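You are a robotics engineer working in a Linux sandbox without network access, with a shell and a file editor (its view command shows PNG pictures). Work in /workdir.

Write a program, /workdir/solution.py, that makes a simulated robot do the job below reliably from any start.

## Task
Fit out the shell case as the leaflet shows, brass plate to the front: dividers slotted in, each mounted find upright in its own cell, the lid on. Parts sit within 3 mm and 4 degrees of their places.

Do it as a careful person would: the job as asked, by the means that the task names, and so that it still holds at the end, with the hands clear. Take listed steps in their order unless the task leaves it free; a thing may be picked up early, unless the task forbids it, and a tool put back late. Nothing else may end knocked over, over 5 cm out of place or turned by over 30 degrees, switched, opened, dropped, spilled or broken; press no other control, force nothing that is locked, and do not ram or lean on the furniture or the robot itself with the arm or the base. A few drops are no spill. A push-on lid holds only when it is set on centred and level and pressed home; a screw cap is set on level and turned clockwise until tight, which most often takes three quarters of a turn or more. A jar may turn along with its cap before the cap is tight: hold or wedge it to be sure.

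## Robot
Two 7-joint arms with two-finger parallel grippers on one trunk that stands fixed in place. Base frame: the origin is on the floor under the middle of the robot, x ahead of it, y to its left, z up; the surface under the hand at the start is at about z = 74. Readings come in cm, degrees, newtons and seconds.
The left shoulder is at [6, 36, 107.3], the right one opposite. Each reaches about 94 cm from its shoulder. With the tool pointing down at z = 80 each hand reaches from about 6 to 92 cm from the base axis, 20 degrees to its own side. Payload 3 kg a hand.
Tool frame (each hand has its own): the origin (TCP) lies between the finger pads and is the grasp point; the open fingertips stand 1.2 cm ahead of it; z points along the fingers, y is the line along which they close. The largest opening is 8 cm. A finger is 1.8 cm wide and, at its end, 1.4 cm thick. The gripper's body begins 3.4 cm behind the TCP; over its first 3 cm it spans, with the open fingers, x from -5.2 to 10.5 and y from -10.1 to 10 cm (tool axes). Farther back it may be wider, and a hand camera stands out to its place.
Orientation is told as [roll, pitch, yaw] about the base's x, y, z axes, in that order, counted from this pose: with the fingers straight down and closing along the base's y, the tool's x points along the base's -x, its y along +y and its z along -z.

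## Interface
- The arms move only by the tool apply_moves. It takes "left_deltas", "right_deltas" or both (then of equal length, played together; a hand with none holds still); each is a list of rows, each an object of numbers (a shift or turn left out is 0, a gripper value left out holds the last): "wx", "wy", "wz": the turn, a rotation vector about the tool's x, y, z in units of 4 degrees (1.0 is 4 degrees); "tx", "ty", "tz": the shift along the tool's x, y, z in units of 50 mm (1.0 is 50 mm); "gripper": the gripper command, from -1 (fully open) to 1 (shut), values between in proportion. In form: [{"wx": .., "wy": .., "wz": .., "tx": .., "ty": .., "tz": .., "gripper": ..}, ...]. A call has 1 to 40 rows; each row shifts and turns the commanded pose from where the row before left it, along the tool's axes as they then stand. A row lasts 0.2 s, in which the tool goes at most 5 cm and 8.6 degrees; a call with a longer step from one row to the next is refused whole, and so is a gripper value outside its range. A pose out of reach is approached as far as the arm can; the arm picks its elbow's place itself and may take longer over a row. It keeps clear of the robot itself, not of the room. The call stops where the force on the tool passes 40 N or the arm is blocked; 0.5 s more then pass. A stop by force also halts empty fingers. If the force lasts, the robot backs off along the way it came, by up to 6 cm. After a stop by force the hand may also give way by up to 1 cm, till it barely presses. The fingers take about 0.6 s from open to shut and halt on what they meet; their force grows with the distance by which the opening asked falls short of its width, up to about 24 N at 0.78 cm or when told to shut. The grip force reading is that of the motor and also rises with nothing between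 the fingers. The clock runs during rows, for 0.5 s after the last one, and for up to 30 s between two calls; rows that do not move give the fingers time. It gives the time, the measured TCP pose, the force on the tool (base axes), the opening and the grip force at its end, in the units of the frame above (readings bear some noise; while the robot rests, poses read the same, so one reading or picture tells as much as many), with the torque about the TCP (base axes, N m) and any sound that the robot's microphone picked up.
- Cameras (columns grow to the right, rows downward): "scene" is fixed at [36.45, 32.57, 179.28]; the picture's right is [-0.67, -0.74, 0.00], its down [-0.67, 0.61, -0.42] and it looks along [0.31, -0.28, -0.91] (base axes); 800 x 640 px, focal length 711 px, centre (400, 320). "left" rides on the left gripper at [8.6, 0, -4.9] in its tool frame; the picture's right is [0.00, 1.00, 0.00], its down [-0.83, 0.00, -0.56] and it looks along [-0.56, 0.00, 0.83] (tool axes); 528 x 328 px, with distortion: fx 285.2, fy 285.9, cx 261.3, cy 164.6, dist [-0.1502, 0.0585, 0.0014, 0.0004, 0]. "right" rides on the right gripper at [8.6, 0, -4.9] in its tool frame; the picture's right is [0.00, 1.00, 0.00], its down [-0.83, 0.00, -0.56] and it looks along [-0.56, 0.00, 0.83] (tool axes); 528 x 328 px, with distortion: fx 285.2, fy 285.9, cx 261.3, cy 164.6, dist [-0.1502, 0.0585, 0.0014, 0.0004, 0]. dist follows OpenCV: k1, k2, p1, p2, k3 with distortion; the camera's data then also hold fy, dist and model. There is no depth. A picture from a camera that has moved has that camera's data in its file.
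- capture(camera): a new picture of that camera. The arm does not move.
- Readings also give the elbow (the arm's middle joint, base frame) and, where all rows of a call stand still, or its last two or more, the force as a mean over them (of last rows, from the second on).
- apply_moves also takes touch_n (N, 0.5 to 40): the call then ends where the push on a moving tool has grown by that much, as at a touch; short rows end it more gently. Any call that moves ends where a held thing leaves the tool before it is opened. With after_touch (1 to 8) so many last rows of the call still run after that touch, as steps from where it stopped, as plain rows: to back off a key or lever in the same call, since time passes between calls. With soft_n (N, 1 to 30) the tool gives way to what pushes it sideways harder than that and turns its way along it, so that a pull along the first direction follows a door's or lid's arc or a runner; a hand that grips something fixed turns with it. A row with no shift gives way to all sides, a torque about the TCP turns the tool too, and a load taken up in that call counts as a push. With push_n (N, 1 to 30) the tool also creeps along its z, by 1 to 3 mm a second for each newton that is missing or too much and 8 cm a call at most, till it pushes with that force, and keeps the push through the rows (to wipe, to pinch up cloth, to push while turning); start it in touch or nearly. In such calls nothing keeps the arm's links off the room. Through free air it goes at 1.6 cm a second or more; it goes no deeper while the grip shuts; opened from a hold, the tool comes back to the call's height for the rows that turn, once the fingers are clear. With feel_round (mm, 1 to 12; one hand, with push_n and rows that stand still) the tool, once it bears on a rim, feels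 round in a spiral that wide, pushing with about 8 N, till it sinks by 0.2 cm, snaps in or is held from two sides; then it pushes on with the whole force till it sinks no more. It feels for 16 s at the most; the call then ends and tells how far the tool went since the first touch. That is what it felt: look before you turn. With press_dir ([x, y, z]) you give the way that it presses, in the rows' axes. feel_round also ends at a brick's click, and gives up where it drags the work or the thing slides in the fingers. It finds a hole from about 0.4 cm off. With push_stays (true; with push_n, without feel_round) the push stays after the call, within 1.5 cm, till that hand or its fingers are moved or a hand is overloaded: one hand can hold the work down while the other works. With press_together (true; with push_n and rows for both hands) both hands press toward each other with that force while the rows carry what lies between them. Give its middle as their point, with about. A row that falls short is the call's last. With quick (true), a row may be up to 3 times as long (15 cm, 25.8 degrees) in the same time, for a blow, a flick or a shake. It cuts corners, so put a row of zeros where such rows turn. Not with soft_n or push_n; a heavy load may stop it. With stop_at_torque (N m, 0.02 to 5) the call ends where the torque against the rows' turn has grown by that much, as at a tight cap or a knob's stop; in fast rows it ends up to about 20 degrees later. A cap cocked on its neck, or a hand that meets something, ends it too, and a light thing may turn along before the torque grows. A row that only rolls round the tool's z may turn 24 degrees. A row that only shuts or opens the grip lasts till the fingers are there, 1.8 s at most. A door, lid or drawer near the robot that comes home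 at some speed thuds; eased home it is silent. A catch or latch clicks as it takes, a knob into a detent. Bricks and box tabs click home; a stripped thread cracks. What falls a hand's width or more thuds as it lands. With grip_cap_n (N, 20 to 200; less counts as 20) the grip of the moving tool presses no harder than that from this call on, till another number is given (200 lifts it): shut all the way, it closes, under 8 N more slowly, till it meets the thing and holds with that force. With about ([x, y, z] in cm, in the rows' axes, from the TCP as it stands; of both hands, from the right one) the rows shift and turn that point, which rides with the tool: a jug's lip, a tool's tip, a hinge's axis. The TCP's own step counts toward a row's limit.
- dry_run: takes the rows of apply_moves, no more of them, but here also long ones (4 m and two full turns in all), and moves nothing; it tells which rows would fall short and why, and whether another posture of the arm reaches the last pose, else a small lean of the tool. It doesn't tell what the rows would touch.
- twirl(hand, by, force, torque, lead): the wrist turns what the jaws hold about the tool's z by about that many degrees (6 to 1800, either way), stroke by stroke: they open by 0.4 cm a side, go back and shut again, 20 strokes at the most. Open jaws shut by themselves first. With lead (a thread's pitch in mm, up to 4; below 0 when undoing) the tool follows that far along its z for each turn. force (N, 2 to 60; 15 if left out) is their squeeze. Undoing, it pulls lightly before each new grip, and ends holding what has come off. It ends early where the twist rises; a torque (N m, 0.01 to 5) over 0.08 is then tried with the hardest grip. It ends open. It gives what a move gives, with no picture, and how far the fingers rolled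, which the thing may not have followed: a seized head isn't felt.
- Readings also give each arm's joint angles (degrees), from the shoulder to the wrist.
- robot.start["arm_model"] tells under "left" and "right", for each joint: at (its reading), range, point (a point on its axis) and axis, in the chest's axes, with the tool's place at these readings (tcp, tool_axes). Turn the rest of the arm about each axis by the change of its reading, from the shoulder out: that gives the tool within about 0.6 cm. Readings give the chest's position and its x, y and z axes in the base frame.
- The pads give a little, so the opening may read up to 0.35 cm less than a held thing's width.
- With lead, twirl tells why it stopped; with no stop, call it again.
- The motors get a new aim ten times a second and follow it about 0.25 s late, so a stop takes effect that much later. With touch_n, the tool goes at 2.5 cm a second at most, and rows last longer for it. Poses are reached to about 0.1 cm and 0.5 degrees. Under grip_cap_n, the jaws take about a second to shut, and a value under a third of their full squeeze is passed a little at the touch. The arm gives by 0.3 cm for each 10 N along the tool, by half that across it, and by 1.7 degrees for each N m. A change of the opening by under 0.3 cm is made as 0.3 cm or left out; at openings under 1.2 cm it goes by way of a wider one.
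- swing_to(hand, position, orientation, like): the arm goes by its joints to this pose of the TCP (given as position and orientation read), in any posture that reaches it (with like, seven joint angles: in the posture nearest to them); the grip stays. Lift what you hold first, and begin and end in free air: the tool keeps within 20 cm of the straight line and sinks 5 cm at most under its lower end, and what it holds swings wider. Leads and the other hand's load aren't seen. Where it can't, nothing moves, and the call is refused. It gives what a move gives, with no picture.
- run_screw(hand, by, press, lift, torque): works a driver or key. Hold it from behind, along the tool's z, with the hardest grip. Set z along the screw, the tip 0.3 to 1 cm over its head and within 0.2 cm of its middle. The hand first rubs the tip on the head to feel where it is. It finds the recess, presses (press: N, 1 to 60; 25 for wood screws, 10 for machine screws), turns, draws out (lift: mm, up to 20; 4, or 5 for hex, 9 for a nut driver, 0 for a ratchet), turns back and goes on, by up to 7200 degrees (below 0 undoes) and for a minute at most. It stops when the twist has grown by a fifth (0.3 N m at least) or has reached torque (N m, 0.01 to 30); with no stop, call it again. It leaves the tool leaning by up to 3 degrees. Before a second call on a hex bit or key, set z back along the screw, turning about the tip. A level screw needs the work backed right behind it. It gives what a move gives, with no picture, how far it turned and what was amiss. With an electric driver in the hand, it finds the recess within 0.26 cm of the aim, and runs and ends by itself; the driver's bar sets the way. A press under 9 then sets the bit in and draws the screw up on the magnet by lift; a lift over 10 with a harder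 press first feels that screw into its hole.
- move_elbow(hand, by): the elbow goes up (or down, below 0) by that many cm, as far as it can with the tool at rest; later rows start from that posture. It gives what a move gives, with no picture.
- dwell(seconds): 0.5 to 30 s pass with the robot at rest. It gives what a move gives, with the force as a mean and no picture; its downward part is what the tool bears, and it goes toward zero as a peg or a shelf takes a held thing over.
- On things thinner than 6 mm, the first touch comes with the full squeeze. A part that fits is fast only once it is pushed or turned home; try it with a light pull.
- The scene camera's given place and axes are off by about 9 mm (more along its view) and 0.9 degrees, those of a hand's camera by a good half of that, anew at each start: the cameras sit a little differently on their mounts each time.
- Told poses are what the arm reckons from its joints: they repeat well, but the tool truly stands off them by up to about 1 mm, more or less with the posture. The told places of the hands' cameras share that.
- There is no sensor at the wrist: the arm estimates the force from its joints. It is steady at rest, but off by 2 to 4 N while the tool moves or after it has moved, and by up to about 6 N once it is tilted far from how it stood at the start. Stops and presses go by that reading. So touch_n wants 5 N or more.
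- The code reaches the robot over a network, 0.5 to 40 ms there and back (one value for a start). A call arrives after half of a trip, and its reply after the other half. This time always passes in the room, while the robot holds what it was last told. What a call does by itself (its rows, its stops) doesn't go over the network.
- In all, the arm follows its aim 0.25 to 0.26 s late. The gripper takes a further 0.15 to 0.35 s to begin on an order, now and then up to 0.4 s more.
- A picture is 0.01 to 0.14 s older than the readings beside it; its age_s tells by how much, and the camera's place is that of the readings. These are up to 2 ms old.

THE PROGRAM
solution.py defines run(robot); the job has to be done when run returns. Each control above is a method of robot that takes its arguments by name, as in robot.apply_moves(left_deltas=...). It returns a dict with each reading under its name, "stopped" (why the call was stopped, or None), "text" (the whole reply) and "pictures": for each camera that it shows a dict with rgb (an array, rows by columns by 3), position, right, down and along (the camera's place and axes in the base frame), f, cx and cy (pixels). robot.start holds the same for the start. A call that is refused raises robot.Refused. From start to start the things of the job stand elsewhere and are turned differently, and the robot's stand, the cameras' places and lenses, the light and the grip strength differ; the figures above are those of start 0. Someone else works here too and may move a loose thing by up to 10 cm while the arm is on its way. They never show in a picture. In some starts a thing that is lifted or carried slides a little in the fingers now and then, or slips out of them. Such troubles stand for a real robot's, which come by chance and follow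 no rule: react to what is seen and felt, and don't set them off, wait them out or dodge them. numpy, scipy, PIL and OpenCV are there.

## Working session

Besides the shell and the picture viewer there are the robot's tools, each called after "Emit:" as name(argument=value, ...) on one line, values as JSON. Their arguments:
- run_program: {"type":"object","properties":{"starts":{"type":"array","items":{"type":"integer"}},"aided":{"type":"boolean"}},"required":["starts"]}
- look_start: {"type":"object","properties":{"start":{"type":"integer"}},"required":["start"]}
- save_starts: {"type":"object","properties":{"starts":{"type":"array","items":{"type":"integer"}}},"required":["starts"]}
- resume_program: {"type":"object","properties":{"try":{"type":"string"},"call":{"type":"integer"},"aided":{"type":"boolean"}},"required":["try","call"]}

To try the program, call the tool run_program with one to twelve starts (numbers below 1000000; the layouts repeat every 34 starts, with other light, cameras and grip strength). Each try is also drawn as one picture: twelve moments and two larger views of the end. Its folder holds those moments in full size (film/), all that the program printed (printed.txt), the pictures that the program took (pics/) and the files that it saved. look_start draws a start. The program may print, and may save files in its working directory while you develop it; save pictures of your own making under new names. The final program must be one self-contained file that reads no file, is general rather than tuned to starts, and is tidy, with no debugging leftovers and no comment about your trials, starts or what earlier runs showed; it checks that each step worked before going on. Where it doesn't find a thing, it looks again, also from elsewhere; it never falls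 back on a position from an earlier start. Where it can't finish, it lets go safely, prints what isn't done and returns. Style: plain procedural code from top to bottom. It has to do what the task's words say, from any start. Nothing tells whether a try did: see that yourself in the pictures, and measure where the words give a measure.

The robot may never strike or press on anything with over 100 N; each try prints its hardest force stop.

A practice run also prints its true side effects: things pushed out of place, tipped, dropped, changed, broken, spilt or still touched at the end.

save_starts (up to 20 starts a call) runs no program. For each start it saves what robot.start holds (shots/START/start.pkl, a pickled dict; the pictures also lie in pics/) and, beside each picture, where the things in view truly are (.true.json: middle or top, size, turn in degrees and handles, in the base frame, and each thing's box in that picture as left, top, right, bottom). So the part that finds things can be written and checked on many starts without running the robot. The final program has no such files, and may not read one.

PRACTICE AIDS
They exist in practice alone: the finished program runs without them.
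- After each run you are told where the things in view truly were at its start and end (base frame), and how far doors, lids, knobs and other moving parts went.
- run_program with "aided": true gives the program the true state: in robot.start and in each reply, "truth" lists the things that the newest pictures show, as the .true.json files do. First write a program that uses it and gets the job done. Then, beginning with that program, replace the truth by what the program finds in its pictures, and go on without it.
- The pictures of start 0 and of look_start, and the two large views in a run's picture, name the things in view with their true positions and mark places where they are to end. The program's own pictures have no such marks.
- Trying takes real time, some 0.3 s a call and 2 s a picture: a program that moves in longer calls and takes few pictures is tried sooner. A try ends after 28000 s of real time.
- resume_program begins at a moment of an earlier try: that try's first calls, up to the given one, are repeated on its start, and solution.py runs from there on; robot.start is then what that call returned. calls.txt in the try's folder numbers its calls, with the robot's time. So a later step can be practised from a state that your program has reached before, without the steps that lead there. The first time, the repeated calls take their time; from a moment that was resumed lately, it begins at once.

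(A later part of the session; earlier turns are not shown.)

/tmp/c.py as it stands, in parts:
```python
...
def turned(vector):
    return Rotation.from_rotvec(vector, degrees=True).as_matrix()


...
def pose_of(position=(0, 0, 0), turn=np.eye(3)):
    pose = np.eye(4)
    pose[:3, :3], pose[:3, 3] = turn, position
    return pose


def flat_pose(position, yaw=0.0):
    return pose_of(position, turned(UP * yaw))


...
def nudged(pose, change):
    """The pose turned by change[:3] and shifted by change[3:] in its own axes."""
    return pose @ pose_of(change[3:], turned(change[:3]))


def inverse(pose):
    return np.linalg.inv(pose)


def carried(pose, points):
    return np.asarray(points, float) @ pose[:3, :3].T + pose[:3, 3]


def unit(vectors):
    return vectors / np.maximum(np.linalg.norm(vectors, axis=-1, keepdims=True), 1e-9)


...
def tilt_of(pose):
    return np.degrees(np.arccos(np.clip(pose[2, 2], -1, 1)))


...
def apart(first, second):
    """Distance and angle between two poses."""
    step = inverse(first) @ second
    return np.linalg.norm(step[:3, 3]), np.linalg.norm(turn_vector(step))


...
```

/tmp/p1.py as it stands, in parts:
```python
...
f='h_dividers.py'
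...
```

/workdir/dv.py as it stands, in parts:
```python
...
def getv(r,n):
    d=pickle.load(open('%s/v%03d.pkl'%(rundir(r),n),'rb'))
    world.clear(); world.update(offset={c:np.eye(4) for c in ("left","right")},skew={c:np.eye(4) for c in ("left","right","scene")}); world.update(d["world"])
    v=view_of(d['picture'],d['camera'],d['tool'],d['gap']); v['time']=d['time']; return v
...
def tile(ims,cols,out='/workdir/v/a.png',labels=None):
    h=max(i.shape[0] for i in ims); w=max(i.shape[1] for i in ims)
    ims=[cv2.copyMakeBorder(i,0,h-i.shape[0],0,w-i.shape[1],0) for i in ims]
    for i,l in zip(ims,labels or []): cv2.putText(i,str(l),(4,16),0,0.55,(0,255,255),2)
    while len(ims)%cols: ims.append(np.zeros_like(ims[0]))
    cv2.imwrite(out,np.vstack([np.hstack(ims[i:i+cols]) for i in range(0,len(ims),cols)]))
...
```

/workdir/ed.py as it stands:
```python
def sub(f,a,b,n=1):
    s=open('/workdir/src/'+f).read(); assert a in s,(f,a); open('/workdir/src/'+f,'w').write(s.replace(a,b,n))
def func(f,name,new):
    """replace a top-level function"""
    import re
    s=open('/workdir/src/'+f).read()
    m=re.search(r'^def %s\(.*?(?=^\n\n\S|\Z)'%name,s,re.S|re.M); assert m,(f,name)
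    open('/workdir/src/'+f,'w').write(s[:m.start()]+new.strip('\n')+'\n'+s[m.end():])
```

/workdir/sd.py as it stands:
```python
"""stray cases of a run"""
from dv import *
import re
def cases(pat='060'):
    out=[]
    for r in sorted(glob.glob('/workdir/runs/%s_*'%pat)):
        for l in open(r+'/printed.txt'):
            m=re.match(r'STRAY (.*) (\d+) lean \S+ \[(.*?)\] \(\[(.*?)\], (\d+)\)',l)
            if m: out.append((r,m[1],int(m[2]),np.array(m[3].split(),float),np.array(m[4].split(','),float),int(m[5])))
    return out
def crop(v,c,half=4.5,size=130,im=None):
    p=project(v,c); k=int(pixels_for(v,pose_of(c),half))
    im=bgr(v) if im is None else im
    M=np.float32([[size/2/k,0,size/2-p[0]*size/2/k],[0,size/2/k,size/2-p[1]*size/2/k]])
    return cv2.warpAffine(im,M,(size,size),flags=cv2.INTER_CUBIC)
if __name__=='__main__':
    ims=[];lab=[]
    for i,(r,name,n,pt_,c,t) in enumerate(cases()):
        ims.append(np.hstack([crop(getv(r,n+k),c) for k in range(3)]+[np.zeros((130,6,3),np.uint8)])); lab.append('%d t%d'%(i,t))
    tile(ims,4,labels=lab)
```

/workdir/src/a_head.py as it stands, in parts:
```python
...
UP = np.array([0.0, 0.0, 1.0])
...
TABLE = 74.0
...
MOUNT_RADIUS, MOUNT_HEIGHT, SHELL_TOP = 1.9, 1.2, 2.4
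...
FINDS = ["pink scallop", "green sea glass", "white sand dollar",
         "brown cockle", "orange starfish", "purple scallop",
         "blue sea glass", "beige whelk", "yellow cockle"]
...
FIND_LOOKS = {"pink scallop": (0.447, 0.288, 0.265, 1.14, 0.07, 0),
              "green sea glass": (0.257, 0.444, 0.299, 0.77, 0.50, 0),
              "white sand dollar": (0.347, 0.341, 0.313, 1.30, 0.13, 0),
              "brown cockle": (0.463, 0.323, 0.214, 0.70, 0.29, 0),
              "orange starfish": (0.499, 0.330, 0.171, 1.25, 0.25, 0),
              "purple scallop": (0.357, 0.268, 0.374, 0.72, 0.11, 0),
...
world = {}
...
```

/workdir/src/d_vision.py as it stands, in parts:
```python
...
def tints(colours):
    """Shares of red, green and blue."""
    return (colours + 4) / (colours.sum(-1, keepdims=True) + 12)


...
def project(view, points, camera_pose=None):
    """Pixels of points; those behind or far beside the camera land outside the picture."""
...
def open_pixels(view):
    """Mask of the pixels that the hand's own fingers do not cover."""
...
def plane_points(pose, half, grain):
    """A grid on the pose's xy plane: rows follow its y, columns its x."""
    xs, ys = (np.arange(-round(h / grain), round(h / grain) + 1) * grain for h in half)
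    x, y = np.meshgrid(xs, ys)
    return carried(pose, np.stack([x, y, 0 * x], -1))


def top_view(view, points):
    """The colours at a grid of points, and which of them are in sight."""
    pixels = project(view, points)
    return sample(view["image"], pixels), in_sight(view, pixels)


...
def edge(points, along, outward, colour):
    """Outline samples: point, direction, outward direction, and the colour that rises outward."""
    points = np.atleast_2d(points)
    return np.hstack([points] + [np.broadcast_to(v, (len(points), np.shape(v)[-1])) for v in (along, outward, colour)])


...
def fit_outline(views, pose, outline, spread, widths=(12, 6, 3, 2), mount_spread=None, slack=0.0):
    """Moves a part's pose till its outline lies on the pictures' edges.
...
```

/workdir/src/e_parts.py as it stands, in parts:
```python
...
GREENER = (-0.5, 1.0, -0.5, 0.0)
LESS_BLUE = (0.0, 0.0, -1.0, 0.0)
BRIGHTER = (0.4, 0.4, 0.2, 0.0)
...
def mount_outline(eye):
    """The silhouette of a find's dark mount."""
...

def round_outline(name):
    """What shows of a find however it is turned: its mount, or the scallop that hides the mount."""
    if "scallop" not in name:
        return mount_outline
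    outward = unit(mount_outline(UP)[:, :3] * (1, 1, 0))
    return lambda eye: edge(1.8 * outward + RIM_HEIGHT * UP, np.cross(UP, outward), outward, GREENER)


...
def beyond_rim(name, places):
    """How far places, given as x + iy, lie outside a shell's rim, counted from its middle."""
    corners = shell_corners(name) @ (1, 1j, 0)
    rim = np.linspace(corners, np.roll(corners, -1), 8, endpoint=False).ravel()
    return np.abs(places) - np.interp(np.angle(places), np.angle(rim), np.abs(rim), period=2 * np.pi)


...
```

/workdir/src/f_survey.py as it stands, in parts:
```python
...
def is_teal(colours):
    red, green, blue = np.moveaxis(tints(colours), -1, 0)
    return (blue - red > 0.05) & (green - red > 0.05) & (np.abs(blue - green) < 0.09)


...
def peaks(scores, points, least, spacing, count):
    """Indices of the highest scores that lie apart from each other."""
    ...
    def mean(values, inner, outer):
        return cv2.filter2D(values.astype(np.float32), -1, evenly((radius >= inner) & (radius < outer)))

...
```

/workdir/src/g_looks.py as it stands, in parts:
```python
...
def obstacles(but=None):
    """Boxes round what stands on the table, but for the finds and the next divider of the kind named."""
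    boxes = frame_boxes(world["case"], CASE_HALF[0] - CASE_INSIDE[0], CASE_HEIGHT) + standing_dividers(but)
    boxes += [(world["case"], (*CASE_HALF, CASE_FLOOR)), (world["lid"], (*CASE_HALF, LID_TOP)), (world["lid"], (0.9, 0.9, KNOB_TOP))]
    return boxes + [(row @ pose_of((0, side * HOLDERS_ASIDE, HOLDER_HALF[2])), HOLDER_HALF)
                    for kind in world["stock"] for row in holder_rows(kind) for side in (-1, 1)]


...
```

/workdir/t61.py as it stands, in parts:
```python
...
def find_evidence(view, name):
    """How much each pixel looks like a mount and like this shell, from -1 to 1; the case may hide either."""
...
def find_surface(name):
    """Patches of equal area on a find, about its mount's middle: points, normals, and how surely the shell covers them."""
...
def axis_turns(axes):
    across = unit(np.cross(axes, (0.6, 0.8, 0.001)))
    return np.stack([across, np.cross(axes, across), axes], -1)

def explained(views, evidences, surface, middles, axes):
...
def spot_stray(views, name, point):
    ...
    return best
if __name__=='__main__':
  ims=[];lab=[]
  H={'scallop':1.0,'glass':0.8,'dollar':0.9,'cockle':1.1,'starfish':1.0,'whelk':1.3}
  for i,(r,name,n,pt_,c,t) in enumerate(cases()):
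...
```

```bash
cd /workdir; cat > t62.py <<'EOF'
from t61 import *
LESS_BROWN=(-0.2,1.0,0,0)
def drum_outline(eye):
    angles = np.radians(np.arange(0, 360, 7.5))
    outward = np.stack([np.cos(angles), np.sin(angles), 0 * angles], 1)
    rim = (MOUNT_RADIUS - 0.02) * outward - np.sign((outward @ eye - MOUNT_RADIUS) * eye[2])[:, None] * UP * MOUNT_HEIGHT / 2
    return edge(rim, np.cross(UP, outward), outward, LESS_BROWN)
def polish(views,name,b,evid,surf):
    out=[]
    for tilt in ((0,0),(25,0),(-25,0),(0,25),(0,-25)):
        P=nudged(pose_of(b[1],axis_turns(b[2])),(*tilt,0,0,0,0))
        P,share,doubt=fit_outline(views,P,drum_outline,(10,10,0,1,1,1),(8,5,3,2))
        e=explained(views,evid,surf,P[None,:3,3],P[None,:3,2])[0]
        out.append((share+e,share,e,P,doubt))
    return max(out,key=lambda o:o[0])
if __name__=='__main__':
  ims=[];lab=[]
  H={'scallop':1.0,'glass':0.8,'dollar':0.9,'cockle':1.1,'starfish':1.0,'whelk':1.3}
  for i,(r,name,n,pt_,c,t) in enumerate(cases()):
    if i in (0,32): continue
    views=[getv(r,n+k) for k in range(3)]; t0=time.time()
    evid,surf=[find_evidence(v,name) for v in views],find_surface(name)
    B=[polish(views,name,b,evid,surf) for b in spot_stray(views,name,pt_) if b[0]>0.25]; B.sort(key=lambda b:-b[0]); dt=time.time()-t0
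    cen=lambda b: carried(b[3],UP*(H[name.split()[-1]]-0.6))
    near=[b for b in B if np.linalg.norm(cen(b)-c)<1.8] or B
    b=near[0]; others=[x for x in B if apart(x[3],b[3])[0]>2]
    print('%2d %-18s t%3d | %.2f %.2f t%3.0f'%(i,name,t,b[1],b[2],tilt_of(b[3])),cen(b)-c,'| next',*['%.2f %.2f t%.0f;'%(x[1],x[2],tilt_of(x[3])) for x in others[:1]],'%.1fs'%dt)
    P=b[3]; row=[]
    for v in views:
        im=bgr(v); a=np.radians(np.arange(0,360,15))
        for z,col in ((-0.6,(0,0,255)),(0.6,(0,255,0))):
            for p in project(v,carried(P,np.c_[1.9*np.cos(a),1.9*np.sin(a),0*a+z])): cv2.circle(im,tuple(np.round(p*8).astype(int).tolist()),3,col,-1,cv2.LINE_AA,3)
        row.append(crop(v,c,3.3,im=im))
    ims.append(np.hstack(row+[np.zeros((130,6,3),np.uint8)])); lab.append('%d'%i)
  tile(ims,4,labels=lab)
EOF
python3 t62.py
```

```text
 1 purple scallop     t165 | 0.85 0.85 t153 [-0.09 -0.11  0.06] | next 0.76 0.35 t134; 3.1s
 2 yellow cockle      t160 | 0.51 0.59 t144 [-0.23  0.02  0.33] | next 0.26 0.49 t156; 3.6s
 3 orange starfish    t151 | 0.57 0.70 t151 [-0.1  -0.1   0.02] | next 0.76 0.50 t129; 3.2s
 4 beige whelk        t 60 | 0.24 0.73 t 21 [ 0.59  0.07 -0.13] | next 0.44 0.69 t54; 3.8s
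 5 brown cockle       t160 | 0.62 0.76 t157 [ 0.02 -0.04 -0.12] | next 0.47 0.57 t106; 3.7s
 6 blue sea glass     t  0 | 0.91 0.69 t167 [-6.05 -8.53  0.36] | next 0.59 0.76 t154; 3.5s
 7 white sand dollar  t164 | 0.94 0.83 t158 [-0.12  0.06  0.08] | next 0.96 0.39 t173; 3.0s
 8 purple scallop     t 44 | 0.70 0.34 t 40 [-0.13 -0.02 -0.08] | next 0.96 0.78 t160; 3.0s
 9 yellow cockle      t153 | 0.60 0.65 t146 [-0.07  0.06 -0.04] | next 0.89 0.78 t163; 3.5s
10 green sea glass    t  0 | 0.92 0.78 t160 [ 9.23 -2.    0.23] | next 0.78 0.72 t148; 3.6s
11 orange starfish    t149 | 0.87 0.70 t145 [-0.04  0.05 -0.01] | next 0.94 0.59 t161; 3.5s
12 pink scallop       t  0 | 0.81 0.88 t 10 [-0.12 -0.03  0.02] | next 0.89 0.81 t22; 3.5s
13 blue sea glass     t  0 | 0.94 0.71 t  4 [-0.1   0.04 -0.12] | next 0.92 0.72 t158; 3.1s
14 purple scallop     t  0 | 0.85 0.80 t 10 [ 0.   -0.02 -0.05] | next 0.36 0.54 t163; 2.9s
15 yellow cockle      t160 | 0.79 0.61 t155 [-0.09  0.    0.01] | next 0.89 0.38 t137; 3.4s
16 orange starfish    t  0 | 0.77 0.64 t  3 [ 0.04  0.03 -0.12] | next 0.96 0.36 t10; 2.9s
17 beige whelk        t  0 | 0.85 0.76 t  8 [0.02 0.03 0.01] | next 0.50 0.69 t50; 3.7s
18 brown cockle       t 37 | 0.61 0.51 t155 [ 6.12 -4.38 -4.3 ] | next 0.41 0.66 t17; 3.7s
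19 blue sea glass     t 27 | 0.36 0.62 t 15 [-0.26 -0.34 -0.23] | next 0.51 0.70 t150; 2.8s
20 purple scallop     t 92 | 0.49 0.33 t 91 [ 0.1   0.03 -0.07] | next 0.94 0.32 t173; 3.6s
21 yellow cockle      t  0 | 0.82 0.58 t 14 [-0.11  0.02 -0.06] | next 0.56 0.31 t149; 3.3s
22 green sea glass    t175 | 0.65 0.69 t167 [-0.01 -0.02  0.04] | next 0.80 0.25 t166; 3.4s
23 orange starfish    t108 | 0.49 0.48 t 99 [ 0.   -0.31  0.1 ] | next 0.82 0.53 t6; 3.1s
24 white sand dollar  t  0 | 0.97 0.38 t170 [-8.92  0.1  -0.72] | next 1.7s
25 green sea glass    t 89 | 0.25 0.66 t176 [-10.37   1.29  -2.96] | next 0.18 0.73 t157; 3.9s
26 orange starfish    t151 | 0.92 0.81 t145 [0.03 0.1  0.04] | next 0.51 0.52 t11; 3.7s
27 blue sea glass     t 39 | 0.51 0.71 t 38 [ 0.03 -0.03 -0.22] | next 0.90 0.70 t144; 3.7s
28 white sand dollar  t163 | 0.74 0.66 t158 [-0.07  0.01  0.01] | next 0.97 0.44 t171; 2.9s
29 purple scallop     t115 | 0.89 0.68 t112 [-0.02 -0.07 -0.05] | next 0.80 0.59 t158; 3.3s
30 yellow cockle      t  0 | 0.89 0.70 t  5 [-0.02 -0.09 -0.05] | next 0.94 0.37 t174; 3.4s
31 green sea glass    t180 | 0.48 0.71 t148 [-0.01 -0.11  0.29] | next 0.87 0.38 t173; 2.7s
33 brown cockle       t  0 | 0.65 0.66 t  8 [-0.01 -0.02 -0.03] | next 0.60 0.68 t9; 3.2s
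```

```bash
cd /workdir; cat > p61.py <<'EOF'
from ed import *
sub('e_parts.py','LESS_BLUE = (','LESS_BROWN = (-0.2, 1.0, 0.0, 0.0)\nLESS_BLUE = (')
sub('e_parts.py','def round_outline(name):','''def loose_mount_outline(eye):
    """The silhouette of a mount round the origin, from whichever side it is seen."""
    outward = mount_outline(UP)[:, 6:9]
    face = -np.sign((outward @ eye - MOUNT_RADIUS) * eye[2])
    return edge((MOUNT_RADIUS - 0.02) * outward + np.outer(face, UP) * MOUNT_HEIGHT / 2, np.cross(UP, outward), outward, LESS_BROWN)


def round_outline(name):''')
s=open('src/f_survey.py').read().rstrip('\n')
s+='''


def find_view(view, name):
    """The view with how much each pixel looks like a mount, like a mount or this shell, and like this shell."""
    colours, shell_tints = cv2.GaussianBlur(view["image"], (0, 0), 0.9), FIND_LOOKS[name][:3]
    red, green, blue = np.moveaxis(tints(colours), -1, 0)
    mount = np.min([(red - 1.7 * green + 0.7 * blue - 0.005) / 0.012, (red - green - 0.02) / 0.012,
                    (0.2 - red + blue) / 0.02, (green - blue + 0.02) / 0.02, (110 - colours.max(-1)) / 15], 0)
    shell = (0.035 + 0.3 * np.ptp(shell_tints) - np.linalg.norm(tints(colours) - shell_tints, axis=-1)) / 0.02
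    likeness = np.clip(np.dstack([mount, np.maximum(mount, shell), shell]), -1, 1)
    likeness[is_teal(colours)] = -0.2
    return dict(view, image=np.float32(likeness * open_pixels(view)[..., None]))


def find_likeness(views, name, middle):
    """How well the find views bear out a find with its mount's middle at this pose; about 0.7 where they do."""
    turns = np.exp(2.4j * np.arange(96))
    radii = MOUNT_RADIUS * np.sqrt(np.linspace(0.005, 0.995, 96))
    covered = beyond_rim(name, np.outer(radii, turns)) < 0
    outward = np.c_[turns.real, turns.imag, np.zeros(96)]
    level, face = radii[:, None] * outward, MOUNT_HEIGHT / 2
    surfaces = [(level - face * UP, -UP, 0),
                (MOUNT_RADIUS * outward + np.outer(np.linspace(-face, face, 96), UP), 1.25 * outward, 0),
                (level + np.outer(face + covered.mean(1) * (0.9 - radii / 3), UP), UP, 1 * covered.any(1) + covered.all(1))]
    total = 0.0
    for view, (points, normals, channel) in product(views, surfaces):
        facing = (unit(carried(inverse(middle), view["pose"][:3, 3]) - points) * normals).sum(-1)
        total += np.mean(np.maximum(facing, 0) * top_view(view, carried(middle, points)[None])[0][0, np.arange(96), channel])
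    return total / len(views)


def spot_stray_find(views, name, point, others):
    """The pose of the middle of a find's mount, however it rests near a point, if the views show it.

    others are the places of finds that are known to be other ones.
    """
    finds = [find_view(view, name) for view in views]
    points = np.vstack([plane_points(flat_pose((*point[:2], TABLE + height)), (15, 15), 0.4) for height in np.arange(0.7, 6.5, 0.4)])
    scores = np.zeros(points.shape[:2])
    for view in finds:
        mount, either, _ = np.moveaxis(cv2.GaussianBlur(np.maximum(view["image"], 0), (0, 0), 13), -1, 0)
        scores += top_view(dict(view, image=(0.15 + np.sqrt(mount)) * either), points)[0] / len(views)
    for other in others:
        scores[np.linalg.norm(points - other, axis=-1) < 2] = 0
    fits = []
    for index, (tilt, yaw) in product(peaks(scores, points, 0.1, 3, 5), [(0, 0), *product((35, 75), range(0, 360, 60))]):
        guess = flat_pose(points[index], yaw) @ pose_of(turn=turned((tilt, 0, 0)))
        middle, share, _ = fit_outline(views, guess, loose_mount_outline, (10, 10, 0, 1, 1, 1), (14, 8, 5, 3, 2))
        if all(np.linalg.norm(middle[:3, 3] - other) > 1.2 for other in others):
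            fits += [(share + find_likeness(finds, name, each), each) for each in (middle, nudged(middle, (180, 0, 0, 0, 0, 0)))]
    score, middle = max(fits, key=lambda fit: fit[0], default=(0, None))
    world["fits"] = fits; print("   stray", name, views[0].get("n"), "%.2f" % score, middle is None or "%s tilt %.0f" % (middle[:3, 3], tilt_of(middle)))
    return middle if score > 0.95 else None
'''
open('src/f_survey.py','w').write(s)
EOF
PYTHONPATH=. python3 p61.py; cat > t63.py <<'EOF'
from sd import *
import time,io,contextlib
H={'scallop':1.0,'glass':0.8,'dollar':0.9,'cockle':1.1,'starfish':1.0,'whelk':1.3}
for i,(r,name,n,pt_,c,t) in enumerate(cases(sys.argv[1] if len(sys.argv)>1 else '060')):
    views=[getv(r,n+k) for k in range(3)]; t0=time.time()
    others=[np.array(T['centre'])-UP*0.4*np.cos(np.radians(T['tilt'])) for T in world['truth'] if T['name'][8:] in FINDS and T['name'][8:]!=name]
    others+=[p[:3,3]+UP*0.6 for k,p in world['finds'].items() if k!=name]
    for v in views: v['screens']=obstacles()
    with contextlib.redirect_stdout(io.StringIO()): spot_stray_find(views,name,pt_,others)
    B=sorted(world['fits'],key=lambda b:-b[0]); dt=time.time()-t0
    if not B: print(i,name,'none'); continue
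    b=B[0]; o=[x for x in B if apart(x[1],b[1])[0]>2]; f=[x for x in B if x[1][:3,2]@b[1][:3,2]<0.7 and apart(x[1],b[1])[0]<2]
    print('%2d %-18s t%3d | %.2f t%3.0f'%(i,name,t,b[0],tilt_of(b[1])),carried(b[1],UP*(H[name.split()[-1]]-0.6))-c,'| next',*['%.2f t%.0f;'%(x[0],tilt_of(x[1])) for x in o[:1]+f[:1]],'%.1fs'%dt)
EOF
python3 t63.py
```

```text
 0 white sand dollar  t180 | 0.57 t128 [ 4.44 -5.62  1.62] | next 0.45 t110; 0.45 t102; 2.9s
 1 purple scallop     t165 | 1.71 t159 [-0.    0.09 -0.11] | next 0.85 t131; 1.27 t129; 2.7s
 2 yellow cockle      t160 | 1.16 t150 [-0.23  0.01  0.22] | next 0.80 t106; 1.14 t135; 2.6s
 3 orange starfish    t151 | 1.29 t168 [-0.37 -0.22  0.09] | next 0.56 t91; 1.20 t125; 2.6s
 4 beige whelk        t 60 | 1.24 t 34 [ 8.27 -0.   -2.54] | next 1.09 t63; 0.95 t72; 2.5s
 5 brown cockle       t160 | 1.38 t155 [-0.01 -0.04 -0.08] | next 0.89 t39; 1.12 t25; 2.6s
 6 blue sea glass     t  0 | 1.66 t 10 [ 0.02 -0.07 -0.05] | next 0.94 t113; 1.36 t40; 2.6s
 7 white sand dollar  t164 | 1.79 t159 [-0.12  0.07  0.07] | next 0.78 t114; 1.54 t145; 2.7s
 8 purple scallop     t 44 | 0.97 t127 [ 2.15 12.19 -0.25] | next 0.62 t171; 0.75 t84; 2.6s
 9 yellow cockle      t153 | 1.18 t147 [0.1  0.44 0.21] | next 0.89 t172; 0.89 t151; 2.7s
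10 green sea glass    t  0 | 0.94 t121 [3.18 2.68 1.59] | next 0.68 t83; 0.72 t59; 2.9s
11 orange starfish    t149 | 1.60 t144 [-0.04  0.05  0.01] | next 0.93 t153; 1.27 t161; 2.6s
12 pink scallop       t  0 | 1.10 t 55 [3.67 3.62 1.78] | next 1.01 t37; 0.97 t36; 2.6s
13 blue sea glass     t  0 | 1.67 t 12 [-0.08  0.03 -0.03] | next 0.85 t123; 1.44 t37; 2.5s
14 purple scallop     t  0 | 0.91 t172 [-9.84  8.99  0.91] | next 0.63 t105; 0.74 t90; 2.6s
15 yellow cockle      t160 | 1.42 t155 [-0.09  0.04 -0.01] | next 0.87 t146; 1.11 t145; 2.7s
16 orange starfish    t  0 | 1.42 t  6 [ 0.07  0.05 -0.14] | next 0.85 t32; 0.52 t69; 2.8s
17 beige whelk        t  0 | 1.66 t  9 [-0.02  0.04 -0.01] | next 0.92 t32; 1.23 t171; 2.6s
18 brown cockle       t 37 | 0.93 t 21 [-9.86  6.04 -1.31] | next 0.90 t37; 0.86 t147; 2.7s
19 blue sea glass     t 27 | 0.80 t 10 [-0.18 -0.51 -0.94] | next 0.63 t114; 0.59 t80; 2.6s
20 purple scallop     t 92 | 0.82 t144 [-16.36   3.73  -1.59] | next 0.74 t157; 0.81 t111; 2.7s
21 yellow cockle      t  0 | 0.82 t142 [-13.16   8.23  -2.28] | next 0.70 t144; 0.74 t153; 2.7s
22 green sea glass    t175 | 1.48 t173 [-0.02  0.01  0.06] | next 0.82 t142; 1.37 t136; 2.6s
23 orange starfish    t108 | 1.10 t109 [-0.21 -0.13  0.04] | next 0.62 t119; 0.85 t145; 2.6s
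24 white sand dollar  t  0 | 1.39 t  5 [-0.    0.06  0.02] | next 0.47 t121; 0.90 t50; 2.6s
25 green sea glass    t 89 | 0.90 t158 [-9.54  3.5   2.14] | next 0.90 t176; 0.88 t142; 2.6s
26 orange starfish    t151 | 1.76 t145 [0.04 0.09 0.03] | next 0.81 t37; 1.52 t149; 2.5s
27 blue sea glass     t 39 | 1.06 t 27 [ 0.03 -0.08 -0.11] | next 0.75 t165; 0.75 t60; 2.7s
28 white sand dollar  t163 | 1.45 t159 [-0.07  0.01 -0.01] | next 0.83 t94; 1.15 t120; 2.7s
29 purple scallop     t115 | 1.58 t112 [-0.02 -0.07 -0.06] | next 0.78 t75; 1.19 t177; 2.5s
30 yellow cockle      t  0 | 0.91 t169 [-2.12  3.82  0.22] | next 0.90 t144; 0.83 t139; 2.5s
31 green sea glass    t180 | 1.26 t165 [-0.17 -0.12  0.39] | next 0.77 t97; 1.22 t147; 2.4s
32 beige whelk        t141 | 1.12 t 13 [-9.   29.37  2.78] | next 1.10 t35; 1.04 t65; 2.4s
33 brown cockle       t  0 | 1.40 t  4 [-0.06 -0.07 -0.08] | next 0.96 t85; 1.27 t46; 2.2s
```

```bash
cd /workdir; cat > t64.py <<'EOF'
from sd import *
import io,contextlib
C=cases()
for i in (8,10,12,14,21,30,9,2):
    r,name,n,pt_,c,t=C[i]
    views=[getv(r,n+k) for k in range(3)]
    others=[(T['name'],np.array(T['centre'])-UP*0.4*np.cos(np.radians(T['tilt']))) for T in world['truth'] if T['name'][8:] in FINDS and T['name'][8:]!=name]
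    others+=[(k,p[:3,3]+UP*0.6) for k,p in world['finds'].items() if k!=name]
    print(i,name,min((round(float(np.linalg.norm(o-c)),2),k) for k,o in others))
    finds=[find_view(v,name) for v in views]
    points = np.vstack([plane_points(flat_pose((*pt_[:2], TABLE + height)), (15, 15), 0.4) for height in np.arange(0.7, 6.5, 0.4)])
    scores = np.zeros(points.shape[:2])
    for view in finds:
        mount, either, _ = np.moveaxis(cv2.GaussianBlur(np.maximum(view["image"], 0), (0, 0), 13), -1, 0)
        scores += top_view(dict(view, image=(0.15 + np.sqrt(mount)) * either), points)[0] / len(views)
    for k,other in others: scores[np.linalg.norm(points - other, axis=-1) < 2] = 0
    print('   ',['%.2f %s'%(scores[ix],(points[ix]-c).round(1)) for ix in peaks(scores,points,0.1,3,7)], 'at truth %.2f'%scores[np.linalg.norm(points-c,axis=-1)<0.7].max())
EOF
python3 t64.py
```

```text
8 purple scallop (2.86, 'mounted yellow cockle')
    ['0.75 [-17.1  15.2  -2.1]', '0.75 [-16.3  16.    0.7]', '0.72 [-15.5  16.8   3.5]', '0.70 [ 1.3 12.4  0.7]', '0.70 [-19.9  23.6  -2.1]', '0.64 [-17.9  22.   -0.5]', '0.62 [-17.5  18.4  -1.7]'] at truth 0.42
10 green sea glass (4.47, 'mounted yellow cockle')
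    ['0.77 [-11.    2.   -0.9]', '0.76 [-10.6   3.2   1.9]', '0.74 [3.4 2.  1.9]', '0.73 [ 7.8 -1.6  1.9]', '0.72 [-9.8  4.   4.7]', '0.67 [-12.2   9.2  -0.9]', '0.66 [-12.6   2.8   4.3]'] at truth 0.44
12 pink scallop (5.54, 'white sand dollar')
    ['0.94 [3.  4.3 2.1]', '0.90 [ 2.6  5.1 -1.1]', '0.86 [ 0.6  7.9 -1.1]', '0.82 [-0.6  7.5  1.7]', '0.75 [ 5.8  4.7 -1.1]', '0.69 [-3.4  7.9  0.5]', '0.67 [1.  5.9 3.7]'] at truth 0.35
14 purple scallop (4.43, 'green sea glass')
    ['0.77 [-12.2   9.9  -0.7]', '0.75 [-10.6   8.3   1.3]', '0.73 [-9.   6.3  3.7]', '0.67 [-9.8  5.1  0.9]', '0.55 [-11.8   6.7  -1.1]', '0.53 [-11.    3.1  -1.1]', '0.53 [-14.2  12.3  -1.1]'] at truth 0.31
21 yellow cockle (3.93, 'mounted beige whelk')
    ['0.85 [-10.5   5.7   4.4]', '0.82 [-13.7   8.5  -1.2]', '0.82 [-12.5   7.7   1.6]', '0.80 [-11.3   4.9   1.6]', '0.75 [-12.1   5.7  -1.2]', '0.75 [-12.9   1.7  -1.2]', '0.74 [-14.9  11.3  -1.2]'] at truth 0.38
30 yellow cockle (4.57, 'mounted beige whelk')
    ['0.92 [-10.5   4.7   1.2]', '0.89 [-10.1   5.1   4.4]', '0.82 [-12.1   6.3  -1.2]', '0.77 [-11.7   3.1  -1.2]', '0.76 [-2.1  3.5  1.6]', '0.74 [9.1 3.1 0.8]', '0.71 [-0.9  3.5 -1.2]'] at truth 0.39
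9 yellow cockle (3.57, 'mounted beige whelk')
    ['0.85 [ 0.7 -0.6  1.1]', '0.81 [ 4.3 -3.8  2.3]', '0.79 [-14.1  11.   -0.1]', '0.78 [-13.7   1.8  -0.5]', '0.77 [-12.9   9.4   2.3]', '0.74 [-17.3  11.4  -0.1]', '0.73 [-12.5   5.8   5.1]'] at truth 0.82
2 yellow cockle (3.31, 'white sand dollar')
    ['0.79 [-11.9   4.4  -0.2]', '0.78 [-0.3 -0.8  1. ]', '0.77 [-10.8   6.8   4.2]', '0.77 [-13.9   9.6  -0.2]', '0.77 [-13.9   4.    2.2]', '0.76 [-11.9   1.2  -0.2]', '0.75 [-15.2   2.4  -0.2]'] at truth 0.74
```

```bash
cd /workdir; cat > p62.py <<'EOF'
from ed import *
sub('f_survey.py','''    scores = np.zeros(points.shape[:2])
    for view in finds:
        mount, either, _ = np.moveaxis(cv2.GaussianBlur(np.maximum(view["image"], 0), (0, 0), 13), -1, 0)
        scores += top_view(dict(view, image=(0.15 + np.sqrt(mount)) * either), points)[0] / len(views)
''','''    scores = np.zeros(points.shape[:2])
    for view in finds:
        near, round_about = (cv2.blur(np.maximum(view["image"], 0), (size, size)) for size in (37, 85))
        scores += np.sqrt(top_view(dict(view, image=(near - round_about).max(-1).clip(0)), points)[0]) / len(views)
''')
sub('f_survey.py','peaks(scores, points, 0.1, 3, 5)','peaks(scores, points, 0.25, 3, 6)')
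EOF
PYTHONPATH=. python3 p62.py; python3 t63.py
```

```text
 0 white sand dollar  t180 | 0.62 t108 [-6.24  9.39  3.26] | next 0.43 t110; 0.49 t72; 2.7s
 1 purple scallop     t165 | 1.71 t159 [-0.    0.09 -0.11] | next 0.85 t131; 1.27 t129; 3.1s
 2 yellow cockle      t160 | 1.15 t142 [-0.01  0.07  0.33] | next 0.70 t33; 1.10 t166; 3.2s
 3 orange starfish    t151 | 1.29 t168 [-0.37 -0.22  0.09] | next 0.88 t125; 1.20 t125; 3.3s
 4 beige whelk        t 60 | 1.09 t 63 [-0.05 -0.08 -0.17] | next 0.98 t34; 0.93 t117; 3.1s
 5 brown cockle       t160 | 1.38 t155 [-0.01 -0.04 -0.08] | next 0.90 t158; 1.12 t25; 3.0s
 6 blue sea glass     t  0 | 1.66 t 10 [ 0.02 -0.07 -0.04] | next 0.94 t113; 1.35 t40; 2.9s
 7 white sand dollar  t164 | 1.79 t159 [-0.12  0.07  0.07] | next 0.44 t30; 1.54 t145; 3.0s
 8 purple scallop     t 44 | 1.03 t 40 [-0.13 -0.01 -0.09] | next 0.98 t89; 0.68 t140; 3.2s
 9 yellow cockle      t153 | 1.34 t147 [-0.07  0.06 -0.03] | next 0.72 t94; 1.26 t159; 3.3s
10 green sea glass    t  0 | 1.51 t  7 [-0.06  0.05 -0.07] | next 0.94 t121; 0.86 t55; 3.2s
11 orange starfish    t149 | 1.60 t144 [-0.04  0.05  0.01] | next 0.77 t148; 1.27 t161; 3.0s
12 pink scallop       t  0 | 1.71 t  3 [-0.08  0.    0.09] | next 1.09 t55; 0.87 t54; 3.1s
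13 blue sea glass     t  0 | 1.67 t 12 [-0.08  0.03 -0.02] | next 0.83 t101; 1.43 t37; 3.1s
14 purple scallop     t  0 | 1.68 t 12 [ 0.01 -0.03 -0.04] | next 0.90 t81; 1.35 t37; 3.3s
15 yellow cockle      t160 | 1.42 t155 [-0.1   0.04 -0.  ] | next 0.78 t34; 1.06 t118; 3.3s
16 orange starfish    t  0 | 1.47 t  5 [ 0.07  0.03 -0.14] | next 0.83 t6; 1.10 t52; 3.2s
17 beige whelk        t  0 | 1.66 t  9 [-0.02  0.04 -0.01] | next 0.92 t30; 1.23 t171; 3.4s
18 brown cockle       t 37 | 0.93 t 25 [ 0.26 -0.37 -0.58] | next 0.83 t29; 0.75 t60; 3.0s
19 blue sea glass     t 27 | 0.93 t  2 [-0.32 -0.21 -0.23] | next 0.70 t62; 0.74 t48; 3.5s
20 purple scallop     t 92 | 0.79 t146 [-16.2    3.32  -0.93] | next 0.77 t83; 0.77 t137; 3.6s
21 yellow cockle      t  0 | 1.51 t  7 [-0.09 -0.05  0.02] | next 0.78 t40; 0.30 t68; 3.4s
22 green sea glass    t175 | 1.49 t169 [-0.04  0.02  0.14] | next 0.82 t141; 1.37 t136; 3.5s
23 orange starfish    t108 | 1.12 t109 [-0.2  -0.14  0.03] | next 0.62 t9; 0.85 t145; 3.3s
24 white sand dollar  t  0 | 1.39 t  5 [-0.    0.06  0.02] | next 0.45 t38; 0.75 t50; 2.7s
25 green sea glass    t 89 | 0.91 t175 [-10.37   1.27  -2.97] | next 0.90 t158; 0.83 t123; 3.1s
26 orange starfish    t151 | 1.75 t145 [0.04 0.09 0.03] | next 0.72 t25; 1.52 t149; 3.4s
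27 blue sea glass     t 39 | 1.22 t 42 [ 0.    0.01 -0.19] | next 0.89 t127; 0.95 t31; 3.3s
28 white sand dollar  t163 | 1.45 t159 [-0.07  0.01 -0.01] | next 0.76 t137; 1.14 t119; 2.7s
29 purple scallop     t115 | 1.58 t112 [-0.02 -0.07 -0.06] | next 0.95 t96; 1.19 t177; 3.2s
30 yellow cockle      t  0 | 1.61 t 12 [ 0.05 -0.1  -0.05] | next 0.89 t81; 1.35 t36; 3.2s
31 green sea glass    t180 | 1.26 t165 [-0.17 -0.12  0.39] | next 0.77 t97; 1.22 t147; 3.1s
32 beige whelk        t141 | 1.12 t 13 [-9.   29.37  2.78] | next 1.10 t35; 1.04 t65; 3.0s
33 brown cockle       t  0 | 1.40 t  7 [-0.03 -0.08 -0.06] | next 0.96 t85; 1.27 t46; 2.7s
```

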